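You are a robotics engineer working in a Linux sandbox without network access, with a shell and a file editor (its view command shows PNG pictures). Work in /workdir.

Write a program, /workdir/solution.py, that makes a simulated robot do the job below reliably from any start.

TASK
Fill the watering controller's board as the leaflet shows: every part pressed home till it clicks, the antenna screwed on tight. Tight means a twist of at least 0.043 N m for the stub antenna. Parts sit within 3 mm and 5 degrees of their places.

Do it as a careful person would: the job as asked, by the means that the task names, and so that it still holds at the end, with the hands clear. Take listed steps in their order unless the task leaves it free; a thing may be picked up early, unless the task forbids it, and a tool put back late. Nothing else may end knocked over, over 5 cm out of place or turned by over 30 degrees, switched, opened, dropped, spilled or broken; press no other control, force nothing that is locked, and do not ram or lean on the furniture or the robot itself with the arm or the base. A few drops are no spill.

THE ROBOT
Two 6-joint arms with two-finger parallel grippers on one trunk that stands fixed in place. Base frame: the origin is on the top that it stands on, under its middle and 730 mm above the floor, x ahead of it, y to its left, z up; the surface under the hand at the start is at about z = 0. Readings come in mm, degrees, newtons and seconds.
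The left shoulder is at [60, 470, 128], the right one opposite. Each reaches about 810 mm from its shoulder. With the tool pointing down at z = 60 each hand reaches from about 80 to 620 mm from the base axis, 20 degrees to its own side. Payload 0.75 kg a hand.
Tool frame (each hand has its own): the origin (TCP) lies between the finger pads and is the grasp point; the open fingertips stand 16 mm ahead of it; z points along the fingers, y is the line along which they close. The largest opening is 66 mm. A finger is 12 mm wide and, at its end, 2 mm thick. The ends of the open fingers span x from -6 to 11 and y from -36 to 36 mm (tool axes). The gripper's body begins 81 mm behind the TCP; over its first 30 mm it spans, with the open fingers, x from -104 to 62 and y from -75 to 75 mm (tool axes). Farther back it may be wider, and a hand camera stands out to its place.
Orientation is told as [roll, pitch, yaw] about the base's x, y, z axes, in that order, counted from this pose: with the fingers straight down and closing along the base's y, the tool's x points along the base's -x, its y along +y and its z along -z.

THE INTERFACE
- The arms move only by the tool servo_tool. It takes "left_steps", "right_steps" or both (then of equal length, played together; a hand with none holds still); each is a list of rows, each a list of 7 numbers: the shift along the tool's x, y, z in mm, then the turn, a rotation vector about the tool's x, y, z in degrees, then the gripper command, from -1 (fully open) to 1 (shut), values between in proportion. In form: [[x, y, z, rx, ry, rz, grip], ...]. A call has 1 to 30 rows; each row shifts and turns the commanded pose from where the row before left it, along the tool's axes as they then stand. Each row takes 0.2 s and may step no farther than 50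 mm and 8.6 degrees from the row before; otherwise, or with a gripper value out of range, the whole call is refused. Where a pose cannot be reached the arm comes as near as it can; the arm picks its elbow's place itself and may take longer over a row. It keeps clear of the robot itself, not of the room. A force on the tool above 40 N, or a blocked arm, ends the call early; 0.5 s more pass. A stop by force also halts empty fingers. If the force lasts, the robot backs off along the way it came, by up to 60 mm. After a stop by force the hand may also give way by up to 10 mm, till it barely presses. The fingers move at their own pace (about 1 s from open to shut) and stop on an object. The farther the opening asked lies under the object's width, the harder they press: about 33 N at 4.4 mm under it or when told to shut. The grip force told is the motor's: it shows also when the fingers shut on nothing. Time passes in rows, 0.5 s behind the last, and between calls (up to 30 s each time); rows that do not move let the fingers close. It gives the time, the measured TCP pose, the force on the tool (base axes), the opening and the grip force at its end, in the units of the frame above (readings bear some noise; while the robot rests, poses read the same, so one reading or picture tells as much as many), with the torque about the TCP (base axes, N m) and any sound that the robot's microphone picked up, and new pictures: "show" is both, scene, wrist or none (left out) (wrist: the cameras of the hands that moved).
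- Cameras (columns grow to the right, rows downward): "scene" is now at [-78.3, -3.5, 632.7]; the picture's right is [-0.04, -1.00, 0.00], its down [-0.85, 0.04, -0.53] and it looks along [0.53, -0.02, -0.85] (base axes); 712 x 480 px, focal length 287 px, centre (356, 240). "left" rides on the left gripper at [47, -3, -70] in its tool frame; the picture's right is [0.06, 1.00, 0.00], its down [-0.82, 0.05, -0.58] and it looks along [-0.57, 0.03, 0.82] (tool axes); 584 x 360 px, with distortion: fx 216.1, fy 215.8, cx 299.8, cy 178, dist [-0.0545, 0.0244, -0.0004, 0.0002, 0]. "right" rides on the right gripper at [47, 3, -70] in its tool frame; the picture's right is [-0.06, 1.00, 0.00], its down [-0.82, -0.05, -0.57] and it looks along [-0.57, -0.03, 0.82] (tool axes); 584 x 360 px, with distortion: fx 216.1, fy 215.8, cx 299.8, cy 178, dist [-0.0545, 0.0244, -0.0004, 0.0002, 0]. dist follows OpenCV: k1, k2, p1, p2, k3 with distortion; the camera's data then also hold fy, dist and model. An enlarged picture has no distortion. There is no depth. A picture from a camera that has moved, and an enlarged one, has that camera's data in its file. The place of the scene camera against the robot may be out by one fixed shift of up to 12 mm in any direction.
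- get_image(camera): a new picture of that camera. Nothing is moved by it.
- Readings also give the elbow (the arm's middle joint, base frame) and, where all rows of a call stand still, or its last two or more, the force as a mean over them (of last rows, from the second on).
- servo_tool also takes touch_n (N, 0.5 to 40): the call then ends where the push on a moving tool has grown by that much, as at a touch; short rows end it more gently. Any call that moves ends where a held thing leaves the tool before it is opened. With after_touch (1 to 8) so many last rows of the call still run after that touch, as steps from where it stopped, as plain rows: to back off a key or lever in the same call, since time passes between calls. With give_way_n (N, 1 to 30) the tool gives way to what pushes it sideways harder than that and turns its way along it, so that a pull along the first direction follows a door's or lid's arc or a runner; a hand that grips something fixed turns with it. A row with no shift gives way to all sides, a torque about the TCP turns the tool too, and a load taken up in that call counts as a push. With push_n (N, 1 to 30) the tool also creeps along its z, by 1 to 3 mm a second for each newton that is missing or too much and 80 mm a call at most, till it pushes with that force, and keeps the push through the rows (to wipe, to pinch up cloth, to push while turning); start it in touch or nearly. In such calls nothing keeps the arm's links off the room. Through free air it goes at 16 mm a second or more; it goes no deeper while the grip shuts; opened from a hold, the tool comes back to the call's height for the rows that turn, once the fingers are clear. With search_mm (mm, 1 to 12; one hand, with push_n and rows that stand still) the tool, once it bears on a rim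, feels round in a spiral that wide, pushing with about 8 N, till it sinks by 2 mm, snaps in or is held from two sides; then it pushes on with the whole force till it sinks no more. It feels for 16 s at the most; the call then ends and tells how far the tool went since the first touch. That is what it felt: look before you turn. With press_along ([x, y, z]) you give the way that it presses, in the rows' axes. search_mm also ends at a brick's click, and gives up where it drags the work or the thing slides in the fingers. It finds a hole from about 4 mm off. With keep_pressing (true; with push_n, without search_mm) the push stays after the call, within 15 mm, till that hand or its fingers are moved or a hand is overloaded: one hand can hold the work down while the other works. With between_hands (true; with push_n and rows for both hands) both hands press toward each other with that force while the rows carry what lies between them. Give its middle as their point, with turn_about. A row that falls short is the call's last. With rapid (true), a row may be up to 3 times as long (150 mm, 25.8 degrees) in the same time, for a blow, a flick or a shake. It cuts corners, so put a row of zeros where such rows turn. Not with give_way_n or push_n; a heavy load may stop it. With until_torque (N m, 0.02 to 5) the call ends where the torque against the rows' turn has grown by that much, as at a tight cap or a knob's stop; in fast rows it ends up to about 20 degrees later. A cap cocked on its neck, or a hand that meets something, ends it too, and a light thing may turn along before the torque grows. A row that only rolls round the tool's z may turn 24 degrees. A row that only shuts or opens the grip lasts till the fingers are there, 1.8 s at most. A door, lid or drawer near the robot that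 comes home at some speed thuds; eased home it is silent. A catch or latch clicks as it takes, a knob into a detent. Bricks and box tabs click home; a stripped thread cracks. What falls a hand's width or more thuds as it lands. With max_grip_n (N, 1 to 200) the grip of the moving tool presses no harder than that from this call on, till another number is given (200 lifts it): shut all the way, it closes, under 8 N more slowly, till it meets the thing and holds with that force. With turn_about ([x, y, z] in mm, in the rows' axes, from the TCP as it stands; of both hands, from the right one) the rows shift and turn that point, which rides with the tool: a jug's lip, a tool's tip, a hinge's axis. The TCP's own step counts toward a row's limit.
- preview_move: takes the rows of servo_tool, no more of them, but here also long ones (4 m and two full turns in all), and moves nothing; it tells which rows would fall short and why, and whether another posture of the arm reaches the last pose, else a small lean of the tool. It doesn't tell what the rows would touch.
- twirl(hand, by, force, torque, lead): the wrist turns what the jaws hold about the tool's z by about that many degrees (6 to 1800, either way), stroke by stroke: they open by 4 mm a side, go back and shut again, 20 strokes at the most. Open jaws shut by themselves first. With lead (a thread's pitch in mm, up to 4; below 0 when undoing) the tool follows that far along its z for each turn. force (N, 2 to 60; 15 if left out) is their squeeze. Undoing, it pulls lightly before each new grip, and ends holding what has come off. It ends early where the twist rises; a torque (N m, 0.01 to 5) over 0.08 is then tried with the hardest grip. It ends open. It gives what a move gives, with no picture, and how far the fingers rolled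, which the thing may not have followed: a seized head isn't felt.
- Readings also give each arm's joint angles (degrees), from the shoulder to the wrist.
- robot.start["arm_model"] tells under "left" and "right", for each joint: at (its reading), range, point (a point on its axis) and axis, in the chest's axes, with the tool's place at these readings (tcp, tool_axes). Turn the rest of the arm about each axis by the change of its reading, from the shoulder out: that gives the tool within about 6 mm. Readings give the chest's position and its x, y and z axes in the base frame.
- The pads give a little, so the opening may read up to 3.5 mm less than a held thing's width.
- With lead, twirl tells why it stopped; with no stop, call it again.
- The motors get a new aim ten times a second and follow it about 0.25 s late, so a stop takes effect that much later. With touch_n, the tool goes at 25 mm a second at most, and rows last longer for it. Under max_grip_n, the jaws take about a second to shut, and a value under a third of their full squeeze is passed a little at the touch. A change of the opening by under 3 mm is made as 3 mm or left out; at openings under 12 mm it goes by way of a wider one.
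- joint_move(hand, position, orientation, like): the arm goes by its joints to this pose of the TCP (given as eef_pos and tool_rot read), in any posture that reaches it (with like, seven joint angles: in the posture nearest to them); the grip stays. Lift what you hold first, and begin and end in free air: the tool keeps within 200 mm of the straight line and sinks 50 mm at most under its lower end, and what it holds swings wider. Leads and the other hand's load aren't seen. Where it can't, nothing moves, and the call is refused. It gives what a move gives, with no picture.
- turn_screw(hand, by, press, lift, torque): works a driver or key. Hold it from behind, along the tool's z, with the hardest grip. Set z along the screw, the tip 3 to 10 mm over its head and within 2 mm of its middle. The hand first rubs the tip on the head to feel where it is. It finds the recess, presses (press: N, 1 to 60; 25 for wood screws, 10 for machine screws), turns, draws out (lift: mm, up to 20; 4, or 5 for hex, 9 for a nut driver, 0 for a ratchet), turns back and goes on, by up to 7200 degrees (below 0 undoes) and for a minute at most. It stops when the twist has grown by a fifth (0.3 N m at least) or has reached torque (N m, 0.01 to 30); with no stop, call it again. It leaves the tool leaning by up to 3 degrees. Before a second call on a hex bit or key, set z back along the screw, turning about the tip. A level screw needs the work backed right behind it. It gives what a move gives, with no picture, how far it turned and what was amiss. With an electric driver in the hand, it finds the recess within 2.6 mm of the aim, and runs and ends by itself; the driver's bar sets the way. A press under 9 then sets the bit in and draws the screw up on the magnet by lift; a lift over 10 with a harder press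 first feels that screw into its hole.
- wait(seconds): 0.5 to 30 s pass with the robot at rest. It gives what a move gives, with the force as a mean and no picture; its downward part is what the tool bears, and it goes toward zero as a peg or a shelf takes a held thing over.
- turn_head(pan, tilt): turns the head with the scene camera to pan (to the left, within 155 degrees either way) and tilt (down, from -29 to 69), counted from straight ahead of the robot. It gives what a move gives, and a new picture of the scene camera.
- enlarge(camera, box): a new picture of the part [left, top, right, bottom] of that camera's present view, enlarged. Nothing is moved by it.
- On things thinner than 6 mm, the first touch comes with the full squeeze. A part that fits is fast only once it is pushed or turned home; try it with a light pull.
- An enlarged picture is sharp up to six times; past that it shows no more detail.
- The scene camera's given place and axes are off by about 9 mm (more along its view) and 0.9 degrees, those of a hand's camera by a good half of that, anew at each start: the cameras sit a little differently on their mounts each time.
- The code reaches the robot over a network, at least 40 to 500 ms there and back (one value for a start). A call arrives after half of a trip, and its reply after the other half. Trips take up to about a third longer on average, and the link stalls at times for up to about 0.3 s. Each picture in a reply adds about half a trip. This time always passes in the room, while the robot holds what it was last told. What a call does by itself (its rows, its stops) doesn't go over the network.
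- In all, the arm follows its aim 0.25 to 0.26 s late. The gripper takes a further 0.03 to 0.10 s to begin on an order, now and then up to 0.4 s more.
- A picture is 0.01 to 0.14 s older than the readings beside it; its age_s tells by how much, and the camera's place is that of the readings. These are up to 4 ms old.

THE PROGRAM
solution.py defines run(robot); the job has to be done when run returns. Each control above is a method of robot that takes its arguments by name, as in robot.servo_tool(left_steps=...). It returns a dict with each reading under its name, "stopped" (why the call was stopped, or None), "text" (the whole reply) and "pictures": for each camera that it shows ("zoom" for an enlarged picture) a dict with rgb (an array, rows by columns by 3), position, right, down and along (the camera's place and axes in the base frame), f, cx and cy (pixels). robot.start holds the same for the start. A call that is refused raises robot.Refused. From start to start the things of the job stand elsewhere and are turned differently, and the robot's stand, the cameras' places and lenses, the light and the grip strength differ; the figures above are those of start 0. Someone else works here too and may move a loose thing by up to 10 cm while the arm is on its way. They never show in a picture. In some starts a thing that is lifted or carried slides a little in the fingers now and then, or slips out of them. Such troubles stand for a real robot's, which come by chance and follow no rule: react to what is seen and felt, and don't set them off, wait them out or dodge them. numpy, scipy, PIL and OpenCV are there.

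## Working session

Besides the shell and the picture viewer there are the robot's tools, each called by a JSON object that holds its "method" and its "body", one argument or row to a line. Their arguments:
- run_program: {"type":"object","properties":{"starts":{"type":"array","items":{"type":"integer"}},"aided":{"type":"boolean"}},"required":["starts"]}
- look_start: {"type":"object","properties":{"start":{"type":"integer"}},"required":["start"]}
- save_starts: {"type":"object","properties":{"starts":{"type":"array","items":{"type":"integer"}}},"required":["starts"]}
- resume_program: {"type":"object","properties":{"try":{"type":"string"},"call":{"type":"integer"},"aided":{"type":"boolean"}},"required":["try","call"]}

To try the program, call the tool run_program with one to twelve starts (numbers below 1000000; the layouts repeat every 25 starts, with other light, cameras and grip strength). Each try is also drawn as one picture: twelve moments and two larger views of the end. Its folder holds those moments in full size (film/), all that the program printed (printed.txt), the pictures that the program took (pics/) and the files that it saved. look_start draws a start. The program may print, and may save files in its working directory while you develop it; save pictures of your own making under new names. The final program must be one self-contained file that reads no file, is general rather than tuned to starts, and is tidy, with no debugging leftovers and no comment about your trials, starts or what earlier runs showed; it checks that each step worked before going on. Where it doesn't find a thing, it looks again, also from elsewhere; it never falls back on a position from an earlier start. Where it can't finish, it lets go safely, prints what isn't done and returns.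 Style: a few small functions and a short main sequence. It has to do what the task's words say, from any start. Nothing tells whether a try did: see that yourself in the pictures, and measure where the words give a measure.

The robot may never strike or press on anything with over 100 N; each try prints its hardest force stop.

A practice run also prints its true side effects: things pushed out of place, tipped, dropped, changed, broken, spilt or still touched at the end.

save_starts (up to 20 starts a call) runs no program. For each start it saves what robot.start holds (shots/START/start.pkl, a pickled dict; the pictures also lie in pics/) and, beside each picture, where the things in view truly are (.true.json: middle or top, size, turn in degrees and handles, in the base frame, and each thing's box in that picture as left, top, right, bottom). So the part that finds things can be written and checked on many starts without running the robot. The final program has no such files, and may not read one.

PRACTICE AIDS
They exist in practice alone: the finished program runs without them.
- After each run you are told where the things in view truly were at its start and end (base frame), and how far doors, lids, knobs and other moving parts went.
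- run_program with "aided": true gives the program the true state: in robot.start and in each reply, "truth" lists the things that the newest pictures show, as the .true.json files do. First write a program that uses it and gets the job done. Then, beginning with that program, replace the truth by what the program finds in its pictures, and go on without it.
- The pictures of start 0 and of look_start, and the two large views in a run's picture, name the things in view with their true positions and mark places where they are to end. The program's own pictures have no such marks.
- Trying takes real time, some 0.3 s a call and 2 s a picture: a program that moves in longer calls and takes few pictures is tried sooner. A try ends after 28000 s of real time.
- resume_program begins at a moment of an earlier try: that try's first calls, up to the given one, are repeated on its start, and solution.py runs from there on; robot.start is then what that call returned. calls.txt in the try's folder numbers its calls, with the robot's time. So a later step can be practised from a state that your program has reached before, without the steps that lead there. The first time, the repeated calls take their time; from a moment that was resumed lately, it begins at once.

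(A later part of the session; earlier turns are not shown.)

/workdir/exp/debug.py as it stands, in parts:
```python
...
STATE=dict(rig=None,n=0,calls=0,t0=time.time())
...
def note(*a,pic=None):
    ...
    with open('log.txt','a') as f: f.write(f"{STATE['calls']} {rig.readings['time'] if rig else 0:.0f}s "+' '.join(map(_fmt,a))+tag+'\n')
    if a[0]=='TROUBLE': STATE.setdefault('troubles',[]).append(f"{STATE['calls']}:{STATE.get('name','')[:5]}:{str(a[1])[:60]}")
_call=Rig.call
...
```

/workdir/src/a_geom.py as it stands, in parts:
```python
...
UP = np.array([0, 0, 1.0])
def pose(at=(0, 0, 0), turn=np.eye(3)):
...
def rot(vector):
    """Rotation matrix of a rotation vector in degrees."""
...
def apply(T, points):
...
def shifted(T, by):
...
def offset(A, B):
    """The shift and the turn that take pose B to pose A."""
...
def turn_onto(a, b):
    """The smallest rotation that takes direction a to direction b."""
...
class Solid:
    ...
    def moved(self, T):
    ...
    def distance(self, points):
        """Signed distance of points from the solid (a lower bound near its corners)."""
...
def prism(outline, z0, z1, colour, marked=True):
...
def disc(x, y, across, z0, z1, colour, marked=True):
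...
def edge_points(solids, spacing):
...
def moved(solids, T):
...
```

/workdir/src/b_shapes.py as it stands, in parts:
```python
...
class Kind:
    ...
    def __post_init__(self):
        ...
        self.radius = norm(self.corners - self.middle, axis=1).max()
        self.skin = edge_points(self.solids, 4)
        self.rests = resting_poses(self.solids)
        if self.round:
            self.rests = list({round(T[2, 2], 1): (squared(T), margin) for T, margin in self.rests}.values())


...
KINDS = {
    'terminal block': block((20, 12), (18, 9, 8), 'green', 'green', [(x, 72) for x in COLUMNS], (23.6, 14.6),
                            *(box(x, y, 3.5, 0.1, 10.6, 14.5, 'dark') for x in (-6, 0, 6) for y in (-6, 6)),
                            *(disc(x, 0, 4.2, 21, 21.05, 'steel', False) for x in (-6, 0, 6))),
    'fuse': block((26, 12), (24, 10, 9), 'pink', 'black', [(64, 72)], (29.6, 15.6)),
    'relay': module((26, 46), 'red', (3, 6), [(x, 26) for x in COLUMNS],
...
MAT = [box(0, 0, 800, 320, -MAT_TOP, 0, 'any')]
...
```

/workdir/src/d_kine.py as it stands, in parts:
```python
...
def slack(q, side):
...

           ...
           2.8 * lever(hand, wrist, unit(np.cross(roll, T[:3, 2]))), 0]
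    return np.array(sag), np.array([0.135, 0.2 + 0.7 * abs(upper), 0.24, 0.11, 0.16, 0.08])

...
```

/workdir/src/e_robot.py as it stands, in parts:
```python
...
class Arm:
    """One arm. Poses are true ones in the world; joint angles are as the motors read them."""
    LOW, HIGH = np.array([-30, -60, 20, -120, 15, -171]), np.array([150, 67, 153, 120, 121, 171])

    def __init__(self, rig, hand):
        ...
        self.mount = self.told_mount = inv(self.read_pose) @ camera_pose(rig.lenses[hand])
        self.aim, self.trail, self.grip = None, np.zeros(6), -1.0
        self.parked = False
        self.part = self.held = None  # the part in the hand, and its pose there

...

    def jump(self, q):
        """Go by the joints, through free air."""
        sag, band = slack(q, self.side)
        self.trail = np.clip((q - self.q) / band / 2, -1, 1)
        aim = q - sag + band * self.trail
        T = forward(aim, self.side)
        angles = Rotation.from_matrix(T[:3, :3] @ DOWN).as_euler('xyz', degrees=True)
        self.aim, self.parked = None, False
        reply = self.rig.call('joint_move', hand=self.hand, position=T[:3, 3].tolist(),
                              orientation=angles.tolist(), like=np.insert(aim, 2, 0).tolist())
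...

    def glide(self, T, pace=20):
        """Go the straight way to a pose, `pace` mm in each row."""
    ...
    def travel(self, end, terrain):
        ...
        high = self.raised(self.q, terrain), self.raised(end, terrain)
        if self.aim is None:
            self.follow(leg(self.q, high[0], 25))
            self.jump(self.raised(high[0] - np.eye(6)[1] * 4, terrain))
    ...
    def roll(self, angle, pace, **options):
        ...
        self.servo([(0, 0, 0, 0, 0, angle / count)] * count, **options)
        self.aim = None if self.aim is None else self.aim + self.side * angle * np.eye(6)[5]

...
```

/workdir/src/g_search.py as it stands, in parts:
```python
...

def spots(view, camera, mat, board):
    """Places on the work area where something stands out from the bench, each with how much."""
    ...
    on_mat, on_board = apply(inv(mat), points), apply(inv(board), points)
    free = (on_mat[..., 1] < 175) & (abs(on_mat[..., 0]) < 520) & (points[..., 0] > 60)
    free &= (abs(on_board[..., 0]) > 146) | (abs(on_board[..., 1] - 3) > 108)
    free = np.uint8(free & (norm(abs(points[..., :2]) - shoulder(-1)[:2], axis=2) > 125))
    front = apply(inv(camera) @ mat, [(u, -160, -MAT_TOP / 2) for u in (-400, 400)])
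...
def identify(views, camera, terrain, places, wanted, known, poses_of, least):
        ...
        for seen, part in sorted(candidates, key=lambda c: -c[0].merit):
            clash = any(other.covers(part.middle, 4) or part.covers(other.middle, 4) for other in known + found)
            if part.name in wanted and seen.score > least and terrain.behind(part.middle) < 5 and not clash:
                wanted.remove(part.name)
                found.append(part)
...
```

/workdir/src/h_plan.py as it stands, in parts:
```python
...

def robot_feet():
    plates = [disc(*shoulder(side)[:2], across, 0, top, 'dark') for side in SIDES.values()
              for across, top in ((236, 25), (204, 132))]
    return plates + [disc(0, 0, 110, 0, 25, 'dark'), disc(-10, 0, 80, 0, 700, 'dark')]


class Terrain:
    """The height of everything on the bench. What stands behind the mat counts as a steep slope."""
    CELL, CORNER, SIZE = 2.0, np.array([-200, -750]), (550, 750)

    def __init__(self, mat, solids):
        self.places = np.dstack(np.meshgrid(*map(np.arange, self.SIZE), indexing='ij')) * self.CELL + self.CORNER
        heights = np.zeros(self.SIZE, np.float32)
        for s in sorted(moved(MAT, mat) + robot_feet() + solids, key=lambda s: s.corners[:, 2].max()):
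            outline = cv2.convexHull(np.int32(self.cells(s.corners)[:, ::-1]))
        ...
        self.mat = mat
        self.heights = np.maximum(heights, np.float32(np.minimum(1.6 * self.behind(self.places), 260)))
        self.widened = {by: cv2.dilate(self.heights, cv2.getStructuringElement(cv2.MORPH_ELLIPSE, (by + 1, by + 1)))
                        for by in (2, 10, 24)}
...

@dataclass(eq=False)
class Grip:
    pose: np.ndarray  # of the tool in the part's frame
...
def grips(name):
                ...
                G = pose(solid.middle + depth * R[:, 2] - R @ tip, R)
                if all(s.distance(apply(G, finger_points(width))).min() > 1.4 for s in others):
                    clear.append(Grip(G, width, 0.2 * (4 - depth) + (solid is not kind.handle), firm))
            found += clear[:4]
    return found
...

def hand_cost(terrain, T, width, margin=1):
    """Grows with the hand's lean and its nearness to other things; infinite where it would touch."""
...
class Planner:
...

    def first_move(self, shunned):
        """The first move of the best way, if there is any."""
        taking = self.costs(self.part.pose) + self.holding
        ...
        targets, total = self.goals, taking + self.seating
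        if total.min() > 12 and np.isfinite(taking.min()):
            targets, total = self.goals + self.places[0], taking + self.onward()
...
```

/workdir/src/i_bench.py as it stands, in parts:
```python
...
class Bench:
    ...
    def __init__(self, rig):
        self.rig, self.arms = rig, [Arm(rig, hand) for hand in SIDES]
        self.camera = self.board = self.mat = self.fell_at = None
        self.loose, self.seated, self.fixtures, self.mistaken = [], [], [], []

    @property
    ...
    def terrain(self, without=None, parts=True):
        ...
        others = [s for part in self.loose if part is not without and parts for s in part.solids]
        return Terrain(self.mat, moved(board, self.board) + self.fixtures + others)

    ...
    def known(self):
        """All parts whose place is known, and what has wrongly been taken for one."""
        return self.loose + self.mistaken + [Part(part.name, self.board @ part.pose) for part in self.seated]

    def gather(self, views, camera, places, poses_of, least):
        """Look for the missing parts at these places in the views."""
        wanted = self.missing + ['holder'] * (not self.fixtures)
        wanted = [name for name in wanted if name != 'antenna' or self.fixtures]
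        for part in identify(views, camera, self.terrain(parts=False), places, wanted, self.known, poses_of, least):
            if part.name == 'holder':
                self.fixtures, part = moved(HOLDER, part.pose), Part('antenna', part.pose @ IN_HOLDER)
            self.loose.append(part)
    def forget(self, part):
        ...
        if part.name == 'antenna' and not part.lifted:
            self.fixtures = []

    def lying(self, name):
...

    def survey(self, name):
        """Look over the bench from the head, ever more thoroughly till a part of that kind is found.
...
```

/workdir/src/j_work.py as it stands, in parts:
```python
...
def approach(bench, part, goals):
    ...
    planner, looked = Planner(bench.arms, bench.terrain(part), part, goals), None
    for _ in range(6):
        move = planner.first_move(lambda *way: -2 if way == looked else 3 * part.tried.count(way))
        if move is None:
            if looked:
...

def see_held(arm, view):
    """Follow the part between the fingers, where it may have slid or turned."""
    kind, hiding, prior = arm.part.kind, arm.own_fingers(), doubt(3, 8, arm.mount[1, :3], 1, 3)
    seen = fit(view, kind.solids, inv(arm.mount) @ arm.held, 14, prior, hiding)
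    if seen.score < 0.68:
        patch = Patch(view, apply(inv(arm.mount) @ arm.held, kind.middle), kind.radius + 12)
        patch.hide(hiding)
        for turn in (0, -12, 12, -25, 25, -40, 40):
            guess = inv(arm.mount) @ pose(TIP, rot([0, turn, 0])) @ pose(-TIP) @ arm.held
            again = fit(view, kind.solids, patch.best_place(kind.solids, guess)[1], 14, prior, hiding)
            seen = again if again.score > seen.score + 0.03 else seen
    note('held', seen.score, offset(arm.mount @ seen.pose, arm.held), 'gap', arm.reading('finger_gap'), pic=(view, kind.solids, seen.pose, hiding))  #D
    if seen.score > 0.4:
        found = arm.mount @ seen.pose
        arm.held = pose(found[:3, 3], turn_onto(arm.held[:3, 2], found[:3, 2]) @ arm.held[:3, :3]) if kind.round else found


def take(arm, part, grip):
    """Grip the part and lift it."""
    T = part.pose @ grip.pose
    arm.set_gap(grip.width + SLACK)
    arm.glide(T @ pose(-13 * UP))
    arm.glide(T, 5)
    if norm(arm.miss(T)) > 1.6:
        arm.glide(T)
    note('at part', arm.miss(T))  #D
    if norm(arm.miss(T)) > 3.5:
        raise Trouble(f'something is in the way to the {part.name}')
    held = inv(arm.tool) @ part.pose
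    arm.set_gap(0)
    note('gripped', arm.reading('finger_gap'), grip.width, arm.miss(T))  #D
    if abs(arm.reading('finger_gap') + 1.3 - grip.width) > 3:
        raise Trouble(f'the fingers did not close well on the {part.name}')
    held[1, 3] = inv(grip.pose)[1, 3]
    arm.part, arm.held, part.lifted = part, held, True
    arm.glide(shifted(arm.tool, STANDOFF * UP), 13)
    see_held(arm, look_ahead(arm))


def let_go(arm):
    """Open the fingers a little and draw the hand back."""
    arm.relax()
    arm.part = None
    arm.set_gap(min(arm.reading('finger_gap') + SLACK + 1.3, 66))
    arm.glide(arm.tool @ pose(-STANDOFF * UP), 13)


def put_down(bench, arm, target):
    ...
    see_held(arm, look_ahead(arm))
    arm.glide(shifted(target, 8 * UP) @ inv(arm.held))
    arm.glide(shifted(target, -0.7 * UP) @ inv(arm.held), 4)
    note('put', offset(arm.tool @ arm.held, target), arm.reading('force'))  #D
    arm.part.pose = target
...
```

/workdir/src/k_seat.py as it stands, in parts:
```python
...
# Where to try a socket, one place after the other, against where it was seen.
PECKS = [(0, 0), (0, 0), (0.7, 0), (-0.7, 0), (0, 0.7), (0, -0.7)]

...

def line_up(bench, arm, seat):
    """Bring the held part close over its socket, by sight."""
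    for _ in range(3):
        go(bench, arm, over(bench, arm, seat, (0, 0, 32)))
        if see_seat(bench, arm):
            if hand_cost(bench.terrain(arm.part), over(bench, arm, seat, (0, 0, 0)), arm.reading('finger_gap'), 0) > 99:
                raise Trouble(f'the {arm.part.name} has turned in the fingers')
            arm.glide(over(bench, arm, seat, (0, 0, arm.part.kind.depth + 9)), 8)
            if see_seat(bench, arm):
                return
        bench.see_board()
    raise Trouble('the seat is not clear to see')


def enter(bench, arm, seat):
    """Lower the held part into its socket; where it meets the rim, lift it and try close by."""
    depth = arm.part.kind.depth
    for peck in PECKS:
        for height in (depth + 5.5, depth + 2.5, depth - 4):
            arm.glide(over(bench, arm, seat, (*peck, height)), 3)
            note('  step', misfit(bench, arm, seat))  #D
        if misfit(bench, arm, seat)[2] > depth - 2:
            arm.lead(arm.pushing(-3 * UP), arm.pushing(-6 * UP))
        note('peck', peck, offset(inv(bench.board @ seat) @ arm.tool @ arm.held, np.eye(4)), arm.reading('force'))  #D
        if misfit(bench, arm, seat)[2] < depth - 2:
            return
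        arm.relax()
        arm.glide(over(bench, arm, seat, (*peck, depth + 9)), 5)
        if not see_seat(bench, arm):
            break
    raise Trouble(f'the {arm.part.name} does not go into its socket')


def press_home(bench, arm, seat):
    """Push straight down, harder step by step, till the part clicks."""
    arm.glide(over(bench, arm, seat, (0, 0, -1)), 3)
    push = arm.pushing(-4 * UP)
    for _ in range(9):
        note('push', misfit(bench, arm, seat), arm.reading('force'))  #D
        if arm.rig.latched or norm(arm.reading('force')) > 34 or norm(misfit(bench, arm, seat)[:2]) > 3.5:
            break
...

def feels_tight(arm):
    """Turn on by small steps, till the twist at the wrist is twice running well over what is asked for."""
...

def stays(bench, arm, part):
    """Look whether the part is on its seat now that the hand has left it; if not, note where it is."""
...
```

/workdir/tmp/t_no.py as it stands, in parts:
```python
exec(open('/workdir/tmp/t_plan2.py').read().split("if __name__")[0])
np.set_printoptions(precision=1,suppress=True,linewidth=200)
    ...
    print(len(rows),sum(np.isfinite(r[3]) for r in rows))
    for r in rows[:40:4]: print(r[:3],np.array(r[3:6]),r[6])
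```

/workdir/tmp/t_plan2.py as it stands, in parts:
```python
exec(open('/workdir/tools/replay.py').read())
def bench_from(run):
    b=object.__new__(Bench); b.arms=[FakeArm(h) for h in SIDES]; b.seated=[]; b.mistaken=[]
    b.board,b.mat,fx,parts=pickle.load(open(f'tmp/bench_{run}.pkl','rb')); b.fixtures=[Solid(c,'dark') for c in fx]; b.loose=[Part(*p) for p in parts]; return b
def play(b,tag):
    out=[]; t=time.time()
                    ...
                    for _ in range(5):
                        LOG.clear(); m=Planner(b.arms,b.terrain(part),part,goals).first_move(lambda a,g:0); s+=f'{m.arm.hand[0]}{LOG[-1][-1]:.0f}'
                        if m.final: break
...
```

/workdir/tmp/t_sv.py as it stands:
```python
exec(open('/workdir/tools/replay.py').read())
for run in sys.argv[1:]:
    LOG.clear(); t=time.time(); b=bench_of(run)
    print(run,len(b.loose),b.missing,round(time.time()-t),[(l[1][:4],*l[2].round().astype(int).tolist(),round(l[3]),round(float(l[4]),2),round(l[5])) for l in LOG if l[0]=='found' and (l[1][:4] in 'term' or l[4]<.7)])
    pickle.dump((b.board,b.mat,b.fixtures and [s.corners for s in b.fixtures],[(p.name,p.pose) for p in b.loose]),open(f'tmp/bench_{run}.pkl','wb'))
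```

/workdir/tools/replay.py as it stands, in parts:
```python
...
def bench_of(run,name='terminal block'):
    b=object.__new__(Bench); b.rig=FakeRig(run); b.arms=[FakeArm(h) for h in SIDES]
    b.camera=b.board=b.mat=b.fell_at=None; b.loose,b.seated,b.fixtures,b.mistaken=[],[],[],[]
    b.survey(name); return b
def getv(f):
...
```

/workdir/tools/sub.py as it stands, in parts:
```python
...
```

```bash
cd /workdir && cp -r src tmp/src_019
python - <<'E'
exec(open('tools/sub.py').read())
# kinematics
sub('d',"[0.135, 0.2 + 0.7 * abs(upper), 0.24, 0.11, 0.16, 0.08]","[0.135, 0.2 + 0.7 * abs(upper), 0.3, 0.12, 0.17, 0.11]")
# robot
sub('e',"np.array([-30, -60, 20, -120, 15, -171])","np.array([-30, -60, 25, -120, 15, -171])")
sub('e',"""        self.aim, self.trail, self.grip = None, np.zeros(6), -1.0
        self.parked = False
""","""        self.aim, self.grip = self.q, -1.0  # what the joints and the fingers were last told
        self.trail, self.surplus = np.zeros(6), np.zeros(6)  # the side on which friction holds, and the lag beyond it
        self.in_step = self.parked = False
""")
sub('e',"""    def jump(self, q):
        \"\"\"Go by the joints, through free air.\"\"\"
        sag, band = slack(q, self.side)
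        self.trail = np.clip((q - self.q) / band / 2, -1, 1)
        aim = q - sag + band * self.trail
""","""    def aim_for(self, q):
        \"\"\"What the joints must be told so as to stand at these angles, for all their sag and friction.\"\"\"
        sag, band = slack(q, self.side)
        return q - sag + band * self.trail + self.surplus

    def command(self, name, **arguments):
        \"\"\"Call a move. After a stop, or a row that fell short, the aim is no longer known well.\"\"\"
        reply, self.parked = self.rig.call(name, **arguments), False
        if reply['stopped'] or 'out of reach' in reply['text']:
            self.aim, self.in_step = self.q, False
            raise Trouble(reply['stopped'] or 'the arm fell short')

    def jump(self, q):
        \"\"\"Go by the joints, through free air.\"\"\"
        self.trail, self.surplus = np.sign(q - self.q), np.zeros(6)
        aim = self.aim_for(q)
""")
s=open('src/e_robot.py').read()
a=s.index("        self.aim, self.parked = None, False\n        reply = self.rig.call('joint_move'"); b=s.index("    def glide(")
s=s[:a]+'''        self.command('joint_move', hand=self.hand, position=T[:3, 3].tolist(), orientation=angles.tolist(),
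                     like=np.insert(aim, 2, 0).tolist())
        self.aim, self.in_step = aim, True

    def servo(self, steps, **options):
        """Play steps of the tool (shift and turn) with the present grip."""
        rows = [[*map(float, step), self.grip] for step in steps]
        for first in range(0, len(rows), 30):
            self.command('servo_tool', **{f'{self.hand}_steps': rows[first:first + 30]}, **options)

    def lead(self, aims):
        """Tell the joints each of these aims in turn."""
        poses = [forward(aim, self.side) for aim in (self.aim, *aims)]
        self.servo([step for a, b in zip(poses, poses[1:]) for step in steps_between(a, b)] + [np.zeros(6)])
        self.aim = aims[-1]

    def follow(self, path):
        """Lead the joints along a path. Part of the lag that they show now will last for a short way."""
        q, aims = self.q, []
        self.surplus = 0.7 * (self.aim - self.aim_for(q) + self.surplus)
        for target in path:
            self.trail = np.clip(self.trail + (target - q) / 0.03, -1, 1)
            self.surplus = self.surplus * np.exp(-(np.abs(target - q).max() / 3) ** 2)
            aims.append(self.aim_for(target))
            q = target
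        self.lead(aims)
        self.in_step &= abs(self.q - q).max() < 4

    def push(self, *forces):
        """Have the foot of the held part press with each of these forces in turn."""
        self.lead([self.aim_for(self.q) + yielding(self.q, self.side, self.held[:3, 3], force) for force in forces])

    def relax(self):
        """Take the load off whatever the hand touches."""
        self.trail, self.surplus = np.zeros(6), np.zeros(6)
        self.lead([self.aim_for(self.q)])

'''+s[b:]
open('src/e_robot.py','w').write(s)
sub('e',"        if self.aim is None:\n            self.follow(leg(self.q, high[0], 25))","        if not self.in_step:\n            self.follow(leg(self.q, high[0], 25))")
sub('e',"        self.aim = None if self.aim is None else self.aim + self.side * angle * np.eye(6)[5]","        self.aim = self.aim + self.side * angle * np.eye(6)[5]")
# shapes
sub('b',"        self.skin = edge_points(self.solids, 4)\n","        self.skin = edge_points(self.solids, 4)\n        self.bulk = [s for s in self.solids if np.ptp(s.corners[:, :2], axis=0).min() > 0.5]  # without side markings\n")
# plan
sub('h','''def robot_feet():
    plates = [disc(*shoulder(side)[:2], across, 0, top, 'dark') for side in SIDES.values()
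              for across, top in ((236, 25), (204, 132))]
    return plates + [disc(0, 0, 110, 0, 25, 'dark'), disc(-10, 0, 80, 0, 700, 'dark')]
''','''ARM_FOOT = [prism([rot([0, 0, turn + 22.5])[:2, 0] * 114 for turn in range(0, 360, 45)], 0, 18, 'dark'),
            disc(0, 0, 196, 0, 79, 'dark'), disc(0, 0, 140, 0, 132, 'dark')]
HEAD_POST = [disc(0, 0, 110, 0, 25, 'dark'), disc(-10, 0, 80, 0, 700, 'dark')]
''')
sub('h','''    """The height of everything on the bench. What stands behind the mat counts as a steep slope."""''','''    """The height of everything on the bench.

    What stands behind the mat counts as a steep slope, with a bay for each part that lies there.
    """''')
sub('h',"def __init__(self, mat, solids):","def __init__(self, mat, solids, strays=()):")
sub('h',"moved(MAT, mat) + robot_feet() + solids","moved(MAT, mat) + solids")
sub('h',"""        self.heights = np.maximum(heights, np.float32(np.minimum(1.6 * self.behind(self.places), 260)))
""","""        bays = [norm(self.places - point[:2], axis=2) - 30 for point in strays if self.behind(point) > 0]
        slope = 1.6 * np.min([self.behind(self.places), *bays], axis=0)
        self.heights = np.maximum(heights, np.float32(np.minimum(slope, 260)))
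""")
sub('h','''                if all(s.distance(apply(G, finger_points(width))).min() > 1.4 for s in others):
                    clear.append(Grip(G, width, 0.2 * (4 - depth) + (solid is not kind.handle), firm))
            found += clear[:4]''','''                room = min([s.distance(apply(G, finger_points(width))).min() for s in others], default=9)
                if room > 1.4:
                    cost = 0.2 * abs(3 - depth) + 2 * np.exp(-room) + (solid is not kind.handle)
                    clear.append(Grip(G, width, cost, firm))
            found += clear[:5]''')
s=open('src/h_plan.py').read()
a=s.index("def hand_cost("); b=s.index("@dataclass\nclass Move")
s=s[:a]+'''def headroom(terrain, T, width):
    """How far the hand's body and its fingers are over whatever lies under them."""
    return terrain.clearance(apply(T, BODY_POINTS), 10), terrain.clearance(apply(T, finger_points(width)), 2)


def hand_cost(terrain, T, width):
    """Grows with the hand's lean and its nearness to other things; infinite where it would bump."""
    body, tips = headroom(terrain, T, width)
    return np.inf if body < 3 or tips < -1 else 3 * (1 + T[2, 2]) + 4.5 * np.exp(-tips) + 3.5 * np.exp(-body / 6)


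'''+s[b:]
open('src/h_plan.py','w').write(s)
sub('h','''    def first_move(self, shunned):
        """The first move of the best way, if there is any."""''','''    def first_move(self, shunned, thorough):
        """The first move of the best way, if there is any; unless thorough, a good direct way will do."""''')
sub('h',"if total.min() > 12 and np.isfinite(taking.min()):","if (thorough or total.min() > 12) and np.isfinite(taking.min()):")
# search
sub('g',"def spots(view, camera, mat, board):","def spots(view, camera, mat, board, feet):")
sub('g',"(on_mat[..., 1] < 175)","(on_mat[..., 1] < 270)")
sub('g',"    free = np.uint8(free & (norm(abs(points[..., :2]) - shoulder(-1)[:2], axis=2) > 125))","    free = np.uint8(free & np.all([norm((points - foot)[..., :2], axis=2) > 120 for foot in feet], axis=0))")
sub('g',"""            clash = any(other.covers(part.middle, 4) or part.covers(other.middle, 4) for other in known + found)
            if part.name in wanted and seen.score > least and terrain.behind(part.middle) < 5 and not clash:
""","""            clash = any(other.covers(part.middle, 12 if other.name == 'holder' else 4) or part.covers(other.middle, 4)
                        for other in known + found)
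            if part.name in wanted and seen.score > least and not clash:
""")
# bench
sub('i',"""        self.camera = self.board = self.mat = self.fell_at = None
        self.loose, self.seated, self.fixtures, self.mistaken = [], [], [], []
""","""        self.camera = self.board = self.mat = self.holder = self.fell_at = None
        self.loose, self.seated, self.mistaken = [], [], []

    @property
    def fixtures(self):
        return moved(HOLDER, self.holder.pose) if self.holder else []

    @property
    def feet(self):
        return [apply(arm.base, shoulder(arm.side)) * [1, 1, 0] for arm in self.arms]
""")
sub('i',"""        return Terrain(self.mat, moved(board, self.board) + self.fixtures + others)""","""        robot = HEAD_POST + [s for foot in self.feet for s in moved(ARM_FOOT, pose(foot))]
        return Terrain(self.mat, moved(board, self.board) + self.fixtures + robot + others,
                       [part.middle for part in self.loose])""")
sub('i',"        return self.loose + self.mistaken + [Part(part.name, self.board @ part.pose) for part in self.seated]","""        seated = [Part(part.name, self.board @ part.pose) for part in self.seated]
        return self.loose + self.mistaken + seated + [self.holder] * bool(self.holder)""")
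sub('i',"""        wanted = self.missing + ['holder'] * (not self.fixtures)
        wanted = [name for name in wanted if name != 'antenna' or self.fixtures]
""","""        wanted = self.missing + ['holder'] * (not self.holder)
        wanted = [name for name in wanted if name != 'antenna' or self.holder]
""")
sub('i',"self.fixtures, part = moved(HOLDER, part.pose), Part('antenna', part.pose @ IN_HOLDER)","self.holder, part = part, Part('antenna', part.pose @ IN_HOLDER)")
sub('i',"            self.fixtures = []\n","            self.holder = None\n")
s=open('src/i_bench.py').read()
a=s.index("    def survey(")
s=s[:a]+'''    def overlook(self):
        """Views of the whole bench from the head, and the places in them where something stands out."""
        self.see_board()
        views = [self.rig.zoom('scene', apply(inv(self.camera), (x, y, 15)), 1100)
                 for x in (190, 420) for y in (310, 0, -310)]
        places = [spot for view in views for spot in spots(view, self.camera, self.mat, self.board, self.feet)
                  if best_view(views, self.camera, spot[1]) is view]
        return views, [point for _, point in sorted(places, key=lambda spot: -spot[0])]

    def survey(self, name=None):
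        """Bring the map up to date, ever more thoroughly till a part of that kind is on it.

        Tells the places where something stands out.
        """
        views, places = self.overlook()
        for part in [part for part in self.loose if all(part is not arm.part for arm in self.arms)]:
            if not any(part.covers(point, 15) for point in places):
                note('gone', part.name, part.middle)  #D
                self.forget(part)
        behind = [point for point in places if apply(inv(self.mat), point)[1] > 170]
        places = [point for point in places if apply(inv(self.mat), point)[1] <= 170]
        if self.fell_at is not None:
            on_board = apply(self.board, [(u, v, 8) for u in range(-135, 136, 30) for v in range(-90, 91, 30)])
            places += [point for point in on_board if norm((point - self.fell_at)[:2]) < 110]
            places.sort(key=lambda point: norm(point - self.fell_at))
        self.gather(views, self.camera, places, usual_poses, 0.77)
        for where, poses_of, least in ((places, lying_poses, 0.5), (behind, lying_poses, 0.58), (places, any_poses, 0.5)):
            self.gather(views, self.camera, where, poses_of, least)
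            if name is None or self.lying(name):
                break
        return places
'''
open('src/i_bench.py','w').write(s)
# work
s=open('src/j_work.py').read()
a=s.index("def see_held("); b=s.index("def let_go(")
s=s[:a]+'''def see_held(arm, view):
    """Follow the part between the fingers. It may slide; a turn is believed only if it fits far better."""
    kind, hiding, across = arm.part.kind, arm.own_fingers(), arm.mount[1, :3]
    seen = fit(view, kind.bulk, inv(arm.mount) @ arm.held, 14, doubt(3, 0.4, across, 1, 1), hiding)
    if seen.score < 0.66:
        patch = Patch(view, apply(inv(arm.mount) @ arm.held, kind.middle), kind.radius + 12)
        patch.hide(hiding)
        tries = [(seen.score + 0.14, seen)]
        for turn in (0, -7, 7, -14, 14, -22, 22, -32, 32, -42, 42):
            guess = inv(arm.mount) @ pose(TIP, rot([0, turn, 0])) @ pose(-TIP) @ arm.held
            again = fit(view, kind.bulk, patch.best_place(kind.solids, guess)[1], 14, doubt(3, 1.5, across, 1, 1), hiding)
            tries.append((again.score - 0.003 * abs(turn), again))
        seen = max(tries, key=lambda t: t[0])[1]
    note('held', seen.score, offset(arm.mount @ seen.pose, arm.held), 'gap', arm.reading('finger_gap'), pic=(view, kind.bulk, seen.pose, hiding))  #D
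    if seen.score > 0.4:
        found = arm.mount @ seen.pose
        arm.held = pose(found[:3, 3], turn_onto(arm.held[:3, 2], found[:3, 2]) @ arm.held[:3, :3]) if kind.round else found


def check_room(bench, arm, target):
    """Make sure that the hand, as it now holds the part, can still bring it to this pose."""
    if min(headroom(bench.terrain(arm.part), target @ inv(arm.held), arm.reading('finger_gap'))) < -3:
        raise Trouble(f'the {arm.part.name} has turned in the fingers')


def take(arm, part, grip):
    """Grip the part and lift it."""
    T = shifted(part.pose @ grip.pose, 0.4 * UP)
    arm.set_gap(grip.width + SLACK)
    arm.glide(T @ pose(-13 * UP))
    for _ in range(3):
        arm.glide(T, 5)
        if norm(arm.miss(T)) < 1.5 and abs(arm.miss(T)[2]) < 0.9:
            break
    note('at part', arm.miss(T))  #D
    if norm(arm.miss(T)) > 3.5:
        raise Trouble(f'something is in the way to the {part.name}')
    held = inv(arm.tool) @ part.pose
    arm.set_gap(0)
    note('gripped', arm.reading('finger_gap'), grip.width, arm.miss(T))  #D
    if abs(arm.reading('finger_gap') + 1.3 - grip.width) > 2.2:
        raise Trouble(f'the fingers did not close well on the {part.name}')
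    held[1, 3] = inv(grip.pose)[1, 3]
    arm.part, arm.held, part.lifted = part, held, True
    arm.glide(shifted(arm.tool, STANDOFF * UP), 13)
    see_held(arm, look_ahead(arm))


'''+s[b:]
open('src/j_work.py','w').write(s)
sub('j',"""    arm.glide(shifted(target, 8 * UP) @ inv(arm.held))
    arm.glide(shifted(target, -0.7 * UP) @ inv(arm.held), 4)
""","""    check_room(bench, arm, target)
    for height in (17, 8, -0.5):
        arm.glide(shifted(target, height * UP) @ inv(arm.held), 5)
        if offset(arm.tool @ arm.held, target)[2] > height + 4.5:
            raise Trouble(f'something lies where the {arm.part.name} was to go')
""")
sub('j',"""    for _ in range(6):
        move = planner.first_move(lambda *way: -2 if way == looked else 3 * part.tried.count(way))
""","""    for looks in range(6):
        move = planner.first_move(lambda *way: -2 * looks ** 3 if way == looked else 3 * part.tried.count(way), looks > 1)
""")
# seat
s=open('src/k_seat.py').read()
a=s.index("def line_up("); b=s.index("def feels_tight(")
s=s[:a]+'''def line_up(bench, arm, seat):
    """Bring the held part close over its socket, by sight."""
    for _ in range(3):
        go(bench, arm, over(bench, arm, seat, (0, 0, 32)))
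        if see_seat(bench, arm):
            check_room(bench, arm, bench.board @ seat)
            arm.glide(over(bench, arm, seat, (0, 0, arm.part.kind.depth + 9)), 8)
            if see_seat(bench, arm):
                return
        bench.see_board()
    raise Trouble('the seat is not clear to see')


def wiggle(arm, force):
    """Press down while a sideways force goes round, so that the plug slides off its socket's bevel."""
    down = -(2 * force + 1) * UP
    arm.push(down, *[down + force * rot([0, 0, turn])[0] for turn in range(0, 720, 60)], down)


def enter(bench, arm, seat):
    """Lower the held part into its socket; where it stays on the rim, lift it and try close by."""
    depth = arm.part.kind.depth
    for peck in PECKS:
        for height in (depth + 6, depth + 3.5, depth - 5):
            arm.glide(over(bench, arm, seat, (*peck, height)), 3)
            note('  step', misfit(bench, arm, seat))  #D
        for force in (2, 3.5):
            if misfit(bench, arm, seat)[2] > depth - 4 and norm(misfit(bench, arm, seat)[:2]) < 2.8:
                wiggle(arm, force)
                note('  wiggled', misfit(bench, arm, seat), arm.reading('force'))  #D
        note('peck', peck, offset(inv(bench.board @ seat) @ arm.tool @ arm.held, np.eye(4)), arm.reading('force'))  #D
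        if misfit(bench, arm, seat)[2] <= depth - 4 or arm.rig.latched:
            return
        arm.relax()
        arm.glide(over(bench, arm, seat, (*peck, depth + 9)), 5)
        if not see_seat(bench, arm):
            break
    raise Trouble(f'the {arm.part.name} does not go into its socket')


def press_home(bench, arm, seat):
    """Push straight down, harder step by step, till the part clicks."""
    for force in range(10, 35, 4):
        if arm.rig.latched or arm.reading('force')[2] > 33 or norm(misfit(bench, arm, seat)[:2]) > 3.5:
            break
        with contextlib.suppress(Trouble):
            arm.push(-force * UP)
        note('push', force, misfit(bench, arm, seat), arm.reading('force'))  #D
    if not arm.rig.latched:
        raise Trouble(f'the {arm.part.name} did not click')
    note('home', offset(inv(bench.board @ seat) @ arm.tool @ arm.held, np.eye(4)))  #D


'''+s[b:]
a=s.index("def stays(")
s=s[:a]+'''def free_hands(bench):
    """Put down what is held, or note where it fell, and draw the hands back."""
    for arm in [arm for arm in bench.arms if arm.part or not arm.parked]:
        if arm.part and arm.reading('finger_gap') > 0.5:
            arm.relax()
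            arm.glide(shifted(arm.tool, 25 * UP), 8)
            bench.survey()
            put_aside(bench, arm)
            continue
        if arm.part:
            bench.fell_at = arm.tool[:3, 3]
            bench.forget(arm.part)
        with contextlib.suppress(Trouble):
            let_go(arm)


def advance(bench, part, place):
    """Take the part and seat it at that place, or put it down for a better grip."""
    kind = part.kind
    move = approach(bench, part, [bench.board @ pose((*place, kind.sits), rot([0, 0, turn])) for turn in kind.turns])
    if move is None:
        if all(other.failures for other in bench.lying(part.name)):
            make_room(bench, part)
        raise Trouble(f'there is no way to take the {part.name}')
    arm, seat = move.arm, inv(bench.board) @ move.target
    take(arm, part, move.grip)
    if not move.final:
        return put_down(bench, arm, move.target)
    arm.rig.sounds.clear()
    line_up(bench, arm, seat)
    enter(bench, arm, seat)
    (screw_on if part.name == 'antenna' else press_home)(bench, arm, seat)
    bench.loose.remove(part)
    bench.seated.append(Part(part.name, seat))
    let_go(arm)


def fill(bench, name, place):
    """Get a part of this kind seated at that place of the board, over a few mishaps."""
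    before, mishaps, upset = len(bench.seated), 0, False
    for _ in range(20):
        part = None
        try:
            if upset:
                free_hands(bench)
            upset = False
            if len(bench.seated) == before:
                part = find(bench, name)
                note('=====', name, place, part.middle)  #D
                advance(bench, part, place)
            if len(bench.seated) > before:
                return
        except Trouble as trouble:
            note('TROUBLE', trouble)  #D
            mishaps, upset = mishaps + 1, True
            if part:
                part.failures += 1
            if mishaps == 8:
                raise
    raise Trouble(f'the {name} could not be seated')


def run(robot):
    bench = Bench(Rig(robot))
    jobs = [(name, place) for name, kind in KINDS.items() for place in kind.seats]
    try:
        bench.set_up()
        while jobs:
            fill(bench, *jobs[0])
            jobs.pop(0)
    except (Trouble, Failure) as trouble:
        print(f'Stopped, as {trouble}. Not fitted: {", ".join(name for name, _ in jobs)}.')
        with contextlib.suppress(Trouble):
            free_hands(bench)
    with contextlib.suppress(Trouble):
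        bench.park()
'''
open('src/k_seat.py','w').write(s)
sub('k',"PECKS = [(0, 0), (0, 0), (0.7, 0), (-0.7, 0), (0, 0.7), (0, -0.7)]","PECKS = [(0, 0), (0, 0), (0, 1), (0, -1), (1, 0), (-1, 0)]")
sub('k',"""    arm.glide(over(bench, arm, seat, (0, 0, -1)), 3)
    note('down'""","""    arm.push(-6 * UP)
    note('down'""")
sub('k',"""    arm.part = None
    raise Failure""","""    arm.part = None
    raise Failure""")
E
grep -n "aim is None\|pushing\|\.lead(" src/*.py exp/debug.py; sed -n '/def screw_on/,/raise Failure/p' src/k_seat.py
```

```text
src/e_robot.py:144:        self.lead(aims)
src/e_robot.py:149:        self.lead([self.aim_for(self.q) + yielding(self.q, self.side, self.held[:3, 3], force) for force in forces])
src/e_robot.py:154:        self.lead([self.aim_for(self.q)])
def screw_on(bench, arm, seat):
    """Set the antenna on its thread, and turn it stroke by stroke till it is tight."""
    arm.push(-6 * UP)
    note('down', misfit(bench, arm, seat), arm.reading('force'))  #D
    for stroke in range(8):
        arm.roll(arm.room_to_roll(-1), 22)
        arm.set_gap(0)
        try:
            arm.roll(arm.room_to_roll(1) - 25, 11, until_torque=1.6 * TIGHT)
            note('stroke', misfit(bench, arm, seat), arm.reading('finger_gap'), arm.reading('force'))  #D
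        except Trouble:
            note('stop', misfit(bench, arm, seat), arm.side * arm.q[5], arm.reading('finger_gap'), arm.reading('force'))  #D
            if feels_tight(arm):
                return
        if stroke == 0:
            arm.relax()
        arm.set_gap(arm.reading('finger_gap') + 10)
    arm.part = None
    raise Failure('the antenna does not come tight')
```

```bash
cd /workdir && export OMP_NUM_THREADS=1 && grep -h "reply" runs/01[6-9]*/log.txt | grep -v heard | sed 's/^[0-9]* [0-9]*s *//; s/[0-9.]\+/N/g' | cut -c1-260 | sort | uniq -c | sort -rn | head -8
python - <<'E'
exec(open('tools/sub.py').read())
sub('j',"""    arm.relax()
    arm.part = None
    arm.set_gap(min(""","""    arm.part = None
    with contextlib.suppress(Trouble):
        arm.relax()
    arm.set_gap(min(""")
s=open('src/k_seat.py').read()
a=s.index("def screw_on("); b=s.index("def advance(")
s=s[:a]+'''def stroke(arm):
    """Turn the hand back, grip, and turn on as far as the wrist goes; tells whether the antenna came tight."""
    arm.roll(arm.room_to_roll(-1), 22)
    arm.set_gap(0)
    try:
        arm.roll(arm.room_to_roll(1) - 25, 11, until_torque=1.6 * TIGHT)
    except Trouble:
        note('stop', arm.tool[:3, 3], arm.side * arm.q[5], arm.reading('finger_gap'), arm.reading('force'))  #D
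        arm.relax()
        return feels_tight(arm)
    return False


def screw_on(bench, arm, seat):
    """Set the antenna on its thread, and turn it stroke by stroke till it is tight."""
    arm.push(-6 * UP)
    note('down', misfit(bench, arm, seat), arm.reading('force'))  #D
    for _ in range(12):
        with contextlib.suppress(Trouble):
            if stroke(arm):
                return
        note('stroke', misfit(bench, arm, seat), arm.reading('finger_gap'), arm.reading('force'))  #D
        arm.part = None
        open_fingers(arm)
    raise Failure('the antenna does not come tight')


def free_hands(bench):
    """Put down what is held, or note where it fell, and draw the hands back."""
    for arm in [arm for arm in bench.arms if arm.part or not arm.parked]:
        with contextlib.suppress(Trouble):
            arm.relax()
        if arm.part and arm.reading('finger_gap') > 0.5:
            arm.glide(shifted(arm.tool, 25 * UP), 8)
            bench.survey()
            put_aside(bench, arm)
            continue
        if arm.part:
            bench.fell_at = arm.tool[:3, 3]
            bench.forget(arm.part)
        with contextlib.suppress(Trouble):
            let_go(arm)


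'''+s[b:]
open('src/k_seat.py','w').write(s)
sub('k',"        arm.part = None\n        open_fingers(arm)\n","        open_fingers(arm)\n")
sub('j','''def let_go(arm):
    """Open the fingers a little and draw the hand back."""
    arm.part = None
    with contextlib.suppress(Trouble):
        arm.relax()
    arm.set_gap(min(arm.reading('finger_gap') + SLACK + 1.3, 66))
''','''def open_fingers(arm):
    arm.part = None
    with contextlib.suppress(Trouble):
        arm.relax()
    arm.set_gap(min(arm.reading('finger_gap') + SLACK + 1.3, 66))


def let_go(arm):
    """Open the fingers a little and draw the hand back."""
    open_fingers(arm)
''')
sub('tools/replay.py',"b.camera=b.board=b.mat=b.fell_at=None; b.loose,b.seated,b.fixtures,b.mistaken=[],[],[],[]","b.camera=b.board=b.mat=b.fell_at=b.holder=None; b.loose,b.seated,b.mistaken=[],[],[]")
sub('tools/replay.py',"    b.survey(name); return b","""    for h,x in re.findall(r'calibrated (\\w+) \\[(.*?)\\]',open(f'/workdir/runs/{run}/log.txt').read()):
        x=np.array(x.split(),float); a=b.arms[h=='right']; a.base,a.zero=pose(x[:3]),x[3:9]
    b.survey(name); return b
def dump(b): return dict(board=b.board,mat=b.mat,holder=b.holder and b.holder.pose,loose=[(p.name,p.pose) for p in b.loose],seated=[(p.name,p.pose) for p in b.seated],arms=[(a.base,a.zero,a.local,a.mount) for a in b.arms])
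def undump(f):
    d=pickle.load(open(f,'rb')); b=object.__new__(Bench); b.arms=[FakeArm(h) for h in SIDES]; b.mistaken=[]; b.fell_at=None
    b.board,b.mat=d['board'],d['mat']; b.holder=None if d['holder'] is None else Part('holder',d['holder'])
    b.loose,b.seated=[Part(*p) for p in d['loose']],[Part(*p) for p in d['seated']]
    for a,x in zip(b.arms,d['arms']): a.base,a.zero,a.local,a.mount=x
    return b""")
sub('tmp/t_sv.py',"pickle.dump((b.board,b.mat,b.fixtures and [s.corners for s in b.fixtures],[(p.name,p.pose) for p in b.loose]),","pickle.dump(dump(b),")
sub('tmp/t_sv.py',"b=bench_of(run)","b=bench_of(run,'knob')")
s=open('tmp/t_plan2.py').read(); a=s.index('def bench_from'); b=s.index('def play')
s=s[:a]+"def bench_from(run): return undump(f'tmp/bench_{run}.pkl')\n"+s[b:]
s=s.replace("first_move(lambda a,g:0)","first_move(lambda a,g:0,False)").replace("except Trouble:","except AttributeError:")
open('tmp/t_plan2.py','w').write(s)
sub('exp/debug.py',"    if a[0]=='TROUBLE': STATE","""    if a[0]=='TROUBLE' or a[0]=='=====' and not STATE.get('dumped'):
        b=STATE['bench']; STATE['dumped']=1
        pickle.dump(dict(board=b.board,mat=b.mat,holder=b.holder and b.holder.pose,loose=[(p.name,p.pose) for p in b.loose],seated=[(p.name,p.pose) for p in b.seated],arms=[(x.base,x.zero,x.local,x.mount) for x in b.arms]),open(f"bench_{STATE['calls']}.pkl",'wb'))
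    if a[0]=='TROUBLE': STATE""")
open('exp/goon.py','w').write('''_fill=fill
def fill(bench,name,place):
    try: _fill(bench,name,place)
    except Trouble as t:
        note('GAVE UP',name,t); STATE['gave']=STATE.get('gave',0)+1; print('gave up',name)
        if STATE['gave']>2: raise
        free_hands(bench)
''')
E
(python tmp/t_sv.py 019_start39 019_start32 019_start36 016_start23 > tmp/o1.txt 2>&1 &  python tmp/t_sv.py 019_start35 019_start41 019_start44 015_start9 > tmp/o2.txt 2>&1; wait); sed "s/('term[^)]*), //g" tmp/o1.txt tmp/o2.txt | cut -c1-250
```

```text
      8 reply joint_move stopped (right hand): the force on the tool passed its limit at N N (the readings are from after the stop); the commanded pose is now the measured one
      4 reply servo_tool stopped in row N (right hand): the force on the tool passed its limit at N N (the readings are from after the stop); the commanded pose is now the measured one
      3 reply servo_tool stopped in row N (right hand): the torque grew by the amount asked; the commanded pose is now the measured one
      2 reply servo_tool stopped in row N (right hand): the held thing left the tool; the commanded pose is now the measured one
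      2 reply servo_tool stopped in row N (left hand): the force on the tool passed its limit at N N (the readings are from after the stop); the commanded pose is now the measured one
      2 reply joint_move stopped (left hand): the force on the tool passed its limit at N N (the readings are from after the stop); the commanded pose is now the measured one
      1     raise Trouble(reply['stopped'])
019_start39 19 [] 28 [('fuse', 198, -383, 18, 99, 0.6, 481), ('knob', 411, -480, 19, 1, 0.66, 219)]
019_start32 19 [] 73 [('knob', 371, -202, 19, 1, 0.63, 213), ('knob', 397, -268, 19, 1, 0.61, 196)]
019_start36 19 [] 32 [('knob', 471, -266, 19, 1, 0.66, 232), ('knob', 422, -163, 19, 1, 0.65, 205)]
016_start23 19 [] 107 [('soil', 198, 364, 10, 123, 0.67, 309), ('knob', 342, -473, 9, 91, 0.67, 199)]
019_start35 19 [] 41 [('cloc', 362, 442, 16, 17, 0.56, 427), ('knob', 219, 402, 20, 84, 0.55, 139)]
019_start41 19 [] 29 [('knob', 475, -317, 19, 1, 0.67, 255), ('knob', 344, -180, 20, 2, 0.64, 210)]
019_start44 19 [] 26 [('knob', 459, -92, 19, 1, 0.69, 275)]
015_start9 19 [] 28 [('knob', 475, -435, 19, 1, 0.66, 210), ('knob', 477, 22, 19, 1, 0.6, 201)]
```

```bash
cd /workdir && export OMP_NUM_THREADS=1 && cat > tmp/t_behind.py <<'E'
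exec(open('/workdir/tmp/t_plan2.py').read().split("if __name__")[0])
run='019_start35'; b=bench_from(run); b.rig=FakeRig(run); m=b.mat; b.camera=None
false=min(b.lying('knob'),key=lambda p:p.middle[0]); b.loose.remove(false); b.mistaken.append(false)
b.loose.remove(b.lying('knob')[0]); LOG.clear(); t=time.time(); b.survey('knob'); print([(l[0],l[1],l[2].round(),l[3:]) for l in LOG if l[0] in('found','gone')],time.time()-t)
b.mistaken+=[]; 
if len(b.lying('knob'))<2:
    k=b.lying('knob')[0]; b.loose.remove(k); b.seated.append(Part('knob',pose((82,-68,7.5))));b.mistaken.append(k)
    b.rig=FakeRig(run); LOG.clear(); t=time.time(); b.survey('knob'); print([(l[0],l[1],l[2].round(),l[3:]) for l in LOG if l[0] in('found','gone')],time.time()-t)
    b.seated.pop(); b.loose.append(k)
print([apply(inv(b.mat),p.middle).round() for p in b.lying('knob')])
pickle.dump(dump(b),open(f'tmp/bench_{run}.pkl','wb'))
b=bench_from('019_start39'); d,v=getv('runs/019_start39/v057.pkl'); b.lying('fuse')[0].pose=d['cams']['right'][0]@d['pose']; pickle.dump(dump(b),open('tmp/bench_019_start39.pkl','wb'))
b=bench_from('019_start32'); d,v=getv('runs/019_start32/v089.pkl'); b.lying('soil board')[0].pose=d['cams']['left'][0]@d['pose']; pickle.dump(dump(b),open('tmp/bench_019_start32.pkl','wb'))
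E
python tmp/t_behind.py; (python tmp/t_plan2.py 019_start39 019_start32 019_start36 016_start23 > tmp/o1.txt 2>&1 &  python tmp/t_plan2.py 019_start35 019_start41 019_start44 015_start9 > tmp/o2.txt 2>&1; wait); cat tmp/o1.txt tmp/o2.txt | cut -c1-250
```

```text
[('found', 'knob', array([459., -23.,  19.]), (0.5169145945273561, np.float64(0.710406998555122), np.float64(269.7551393213168))), ('found', 'knob', array([205., 386.,  13.]), (90.63212448813813, np.float64(0.5116205715645029), np.float64(132.02173056925628)))] 13.568974018096924
[array([65., 92.,  8.]), array([-340., -169.,    3.])]
019_start39 15 s term:l14l5 term:r8 term:l16l6 term:r8 fuse:r23r7
019_start32 9 s term:l11 term:r9 term:r15r6 fuse:r18r7 soilFAIL[149. 371.]
019_start36 16 s term:l15l6 term:r10 term:r15r7 term:r15r6 fuse:r15r6
016_start23 38 s term:l8 term:r17l7 term:r15r6 term:r10 fuse:r14r1 soil:l24r14r3 knob:r19r10r1
019_start35 36 s term:l15l6 term:l15l6 term:r15l6 term:r15r6 fuse:r15r6 soil:l15l3 knob:l22l1
019_start41 13 s term:l9 term:r17l7 term:r15r6 term:r7 fuse:r15r1
019_start44 28 s term:l8 term:l14l5 term:r14r6 term:r10 fuse:r17r7 rela:l15l2 knob:r11r0
015_start9 22 s term:l9 term:l17l6 term:r18r7 fuse:r7 rela:l17l7 cloc:l14l3
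```

```bash
cd /workdir && export OMP_NUM_THREADS=1 && sed -i "s/^b.loose.remove(b.lying('knob')\[0\]); LOG/b.mistaken+=[Part('knob',shifted(false.pose,[14,16,7])),false]; b.loose.remove(b.lying('knob')[0]); LOG/" tmp/t_behind.py && python tmp/t_behind.py && python tmp/t_plan2.py 019_start35; sed -i "s/for run,name,n,hand in ((.*/for run,name,n,hand in (('019_start32','soil board',89,'left'),):/; s/rows\[:40:4\]/rows[:24:2]/" tmp/t_no.py; python tmp/t_no.py
```

```text
[('found', 'knob', array([459., -23.,  19.]), (0.5169145945273561, np.float64(0.710406998555122), np.float64(269.7551393213168))), ('found', 'knob', array([563., 160.,   9.]), (90.73081059188748, np.float64(0.5441405938563697), np.float64(119.63535741101607)))] 13.998613834381104
[array([65., 92.,  8.]), array([-119.,  193.,   -2.])]
019_start35 43 s term:l15l6 term:l15l6 term:r15l6 term:r15r6 fuse:r15r6 soil:l15l3 knob:l21r9r0
soil board [148.7 370.8  11.3] [-376.5 -184.9    0.3] [49.9  0.5 28.1]
260 113
(536, 34, 59) [  2.6 -10.   -8.3] [  10.2   15.6  141.9   26.7   79.8 -169.7]
(44, 10, 63) [  1.  -12.9   1.9] [ 107.    17.7  142.8  -26.1   80.7 -112.5]
(133, 10, 63) [  0.9 -13.6   2.2] [105.9  18.3 141.8 -27.1  80.9  66.9]
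(132, 10, 63) [  0.9 -14.2   1.6] [105.7  18.3 142.  -27.2  80.7  67. ]
(130, 10, 63) [  0.9 -15.3   0.5] [105.5  18.4 142.3 -27.5  80.2  67.1]
(405, 22, 63) [  0.9 -16.1  -6.5] [ 105.2   18.5  142.5  -27.7   79.9 -112.8]
(786, 22, 63) [  0.8 -16.8  -6.3] [104.1  19.1 141.5 -28.7  80.1  66.6]
(785, 22, 63) [  0.9 -17.4  -6.8] [104.   19.2 141.6 -28.8  79.9  66.7]
(402, 22, 63) [  1.  -17.9  -8.3] [ 104.8   18.7  143.1  -28.2   79.1 -112.5]
(535, 34, 59) [  2.6 -18.5 -11.1] [  10.3   15.7  142.1   26.8   79.6 -169.8]
(411, 22, 61) [  1.6 -25.6  -5.5] [ 112.5   15.4  147.2  -31.1   76.4 -107.9]
(409, 22, 61) [  1.6 -26.8  -6.7] [ 112.2   15.6  147.5  -31.5   76.  -107.7]
```

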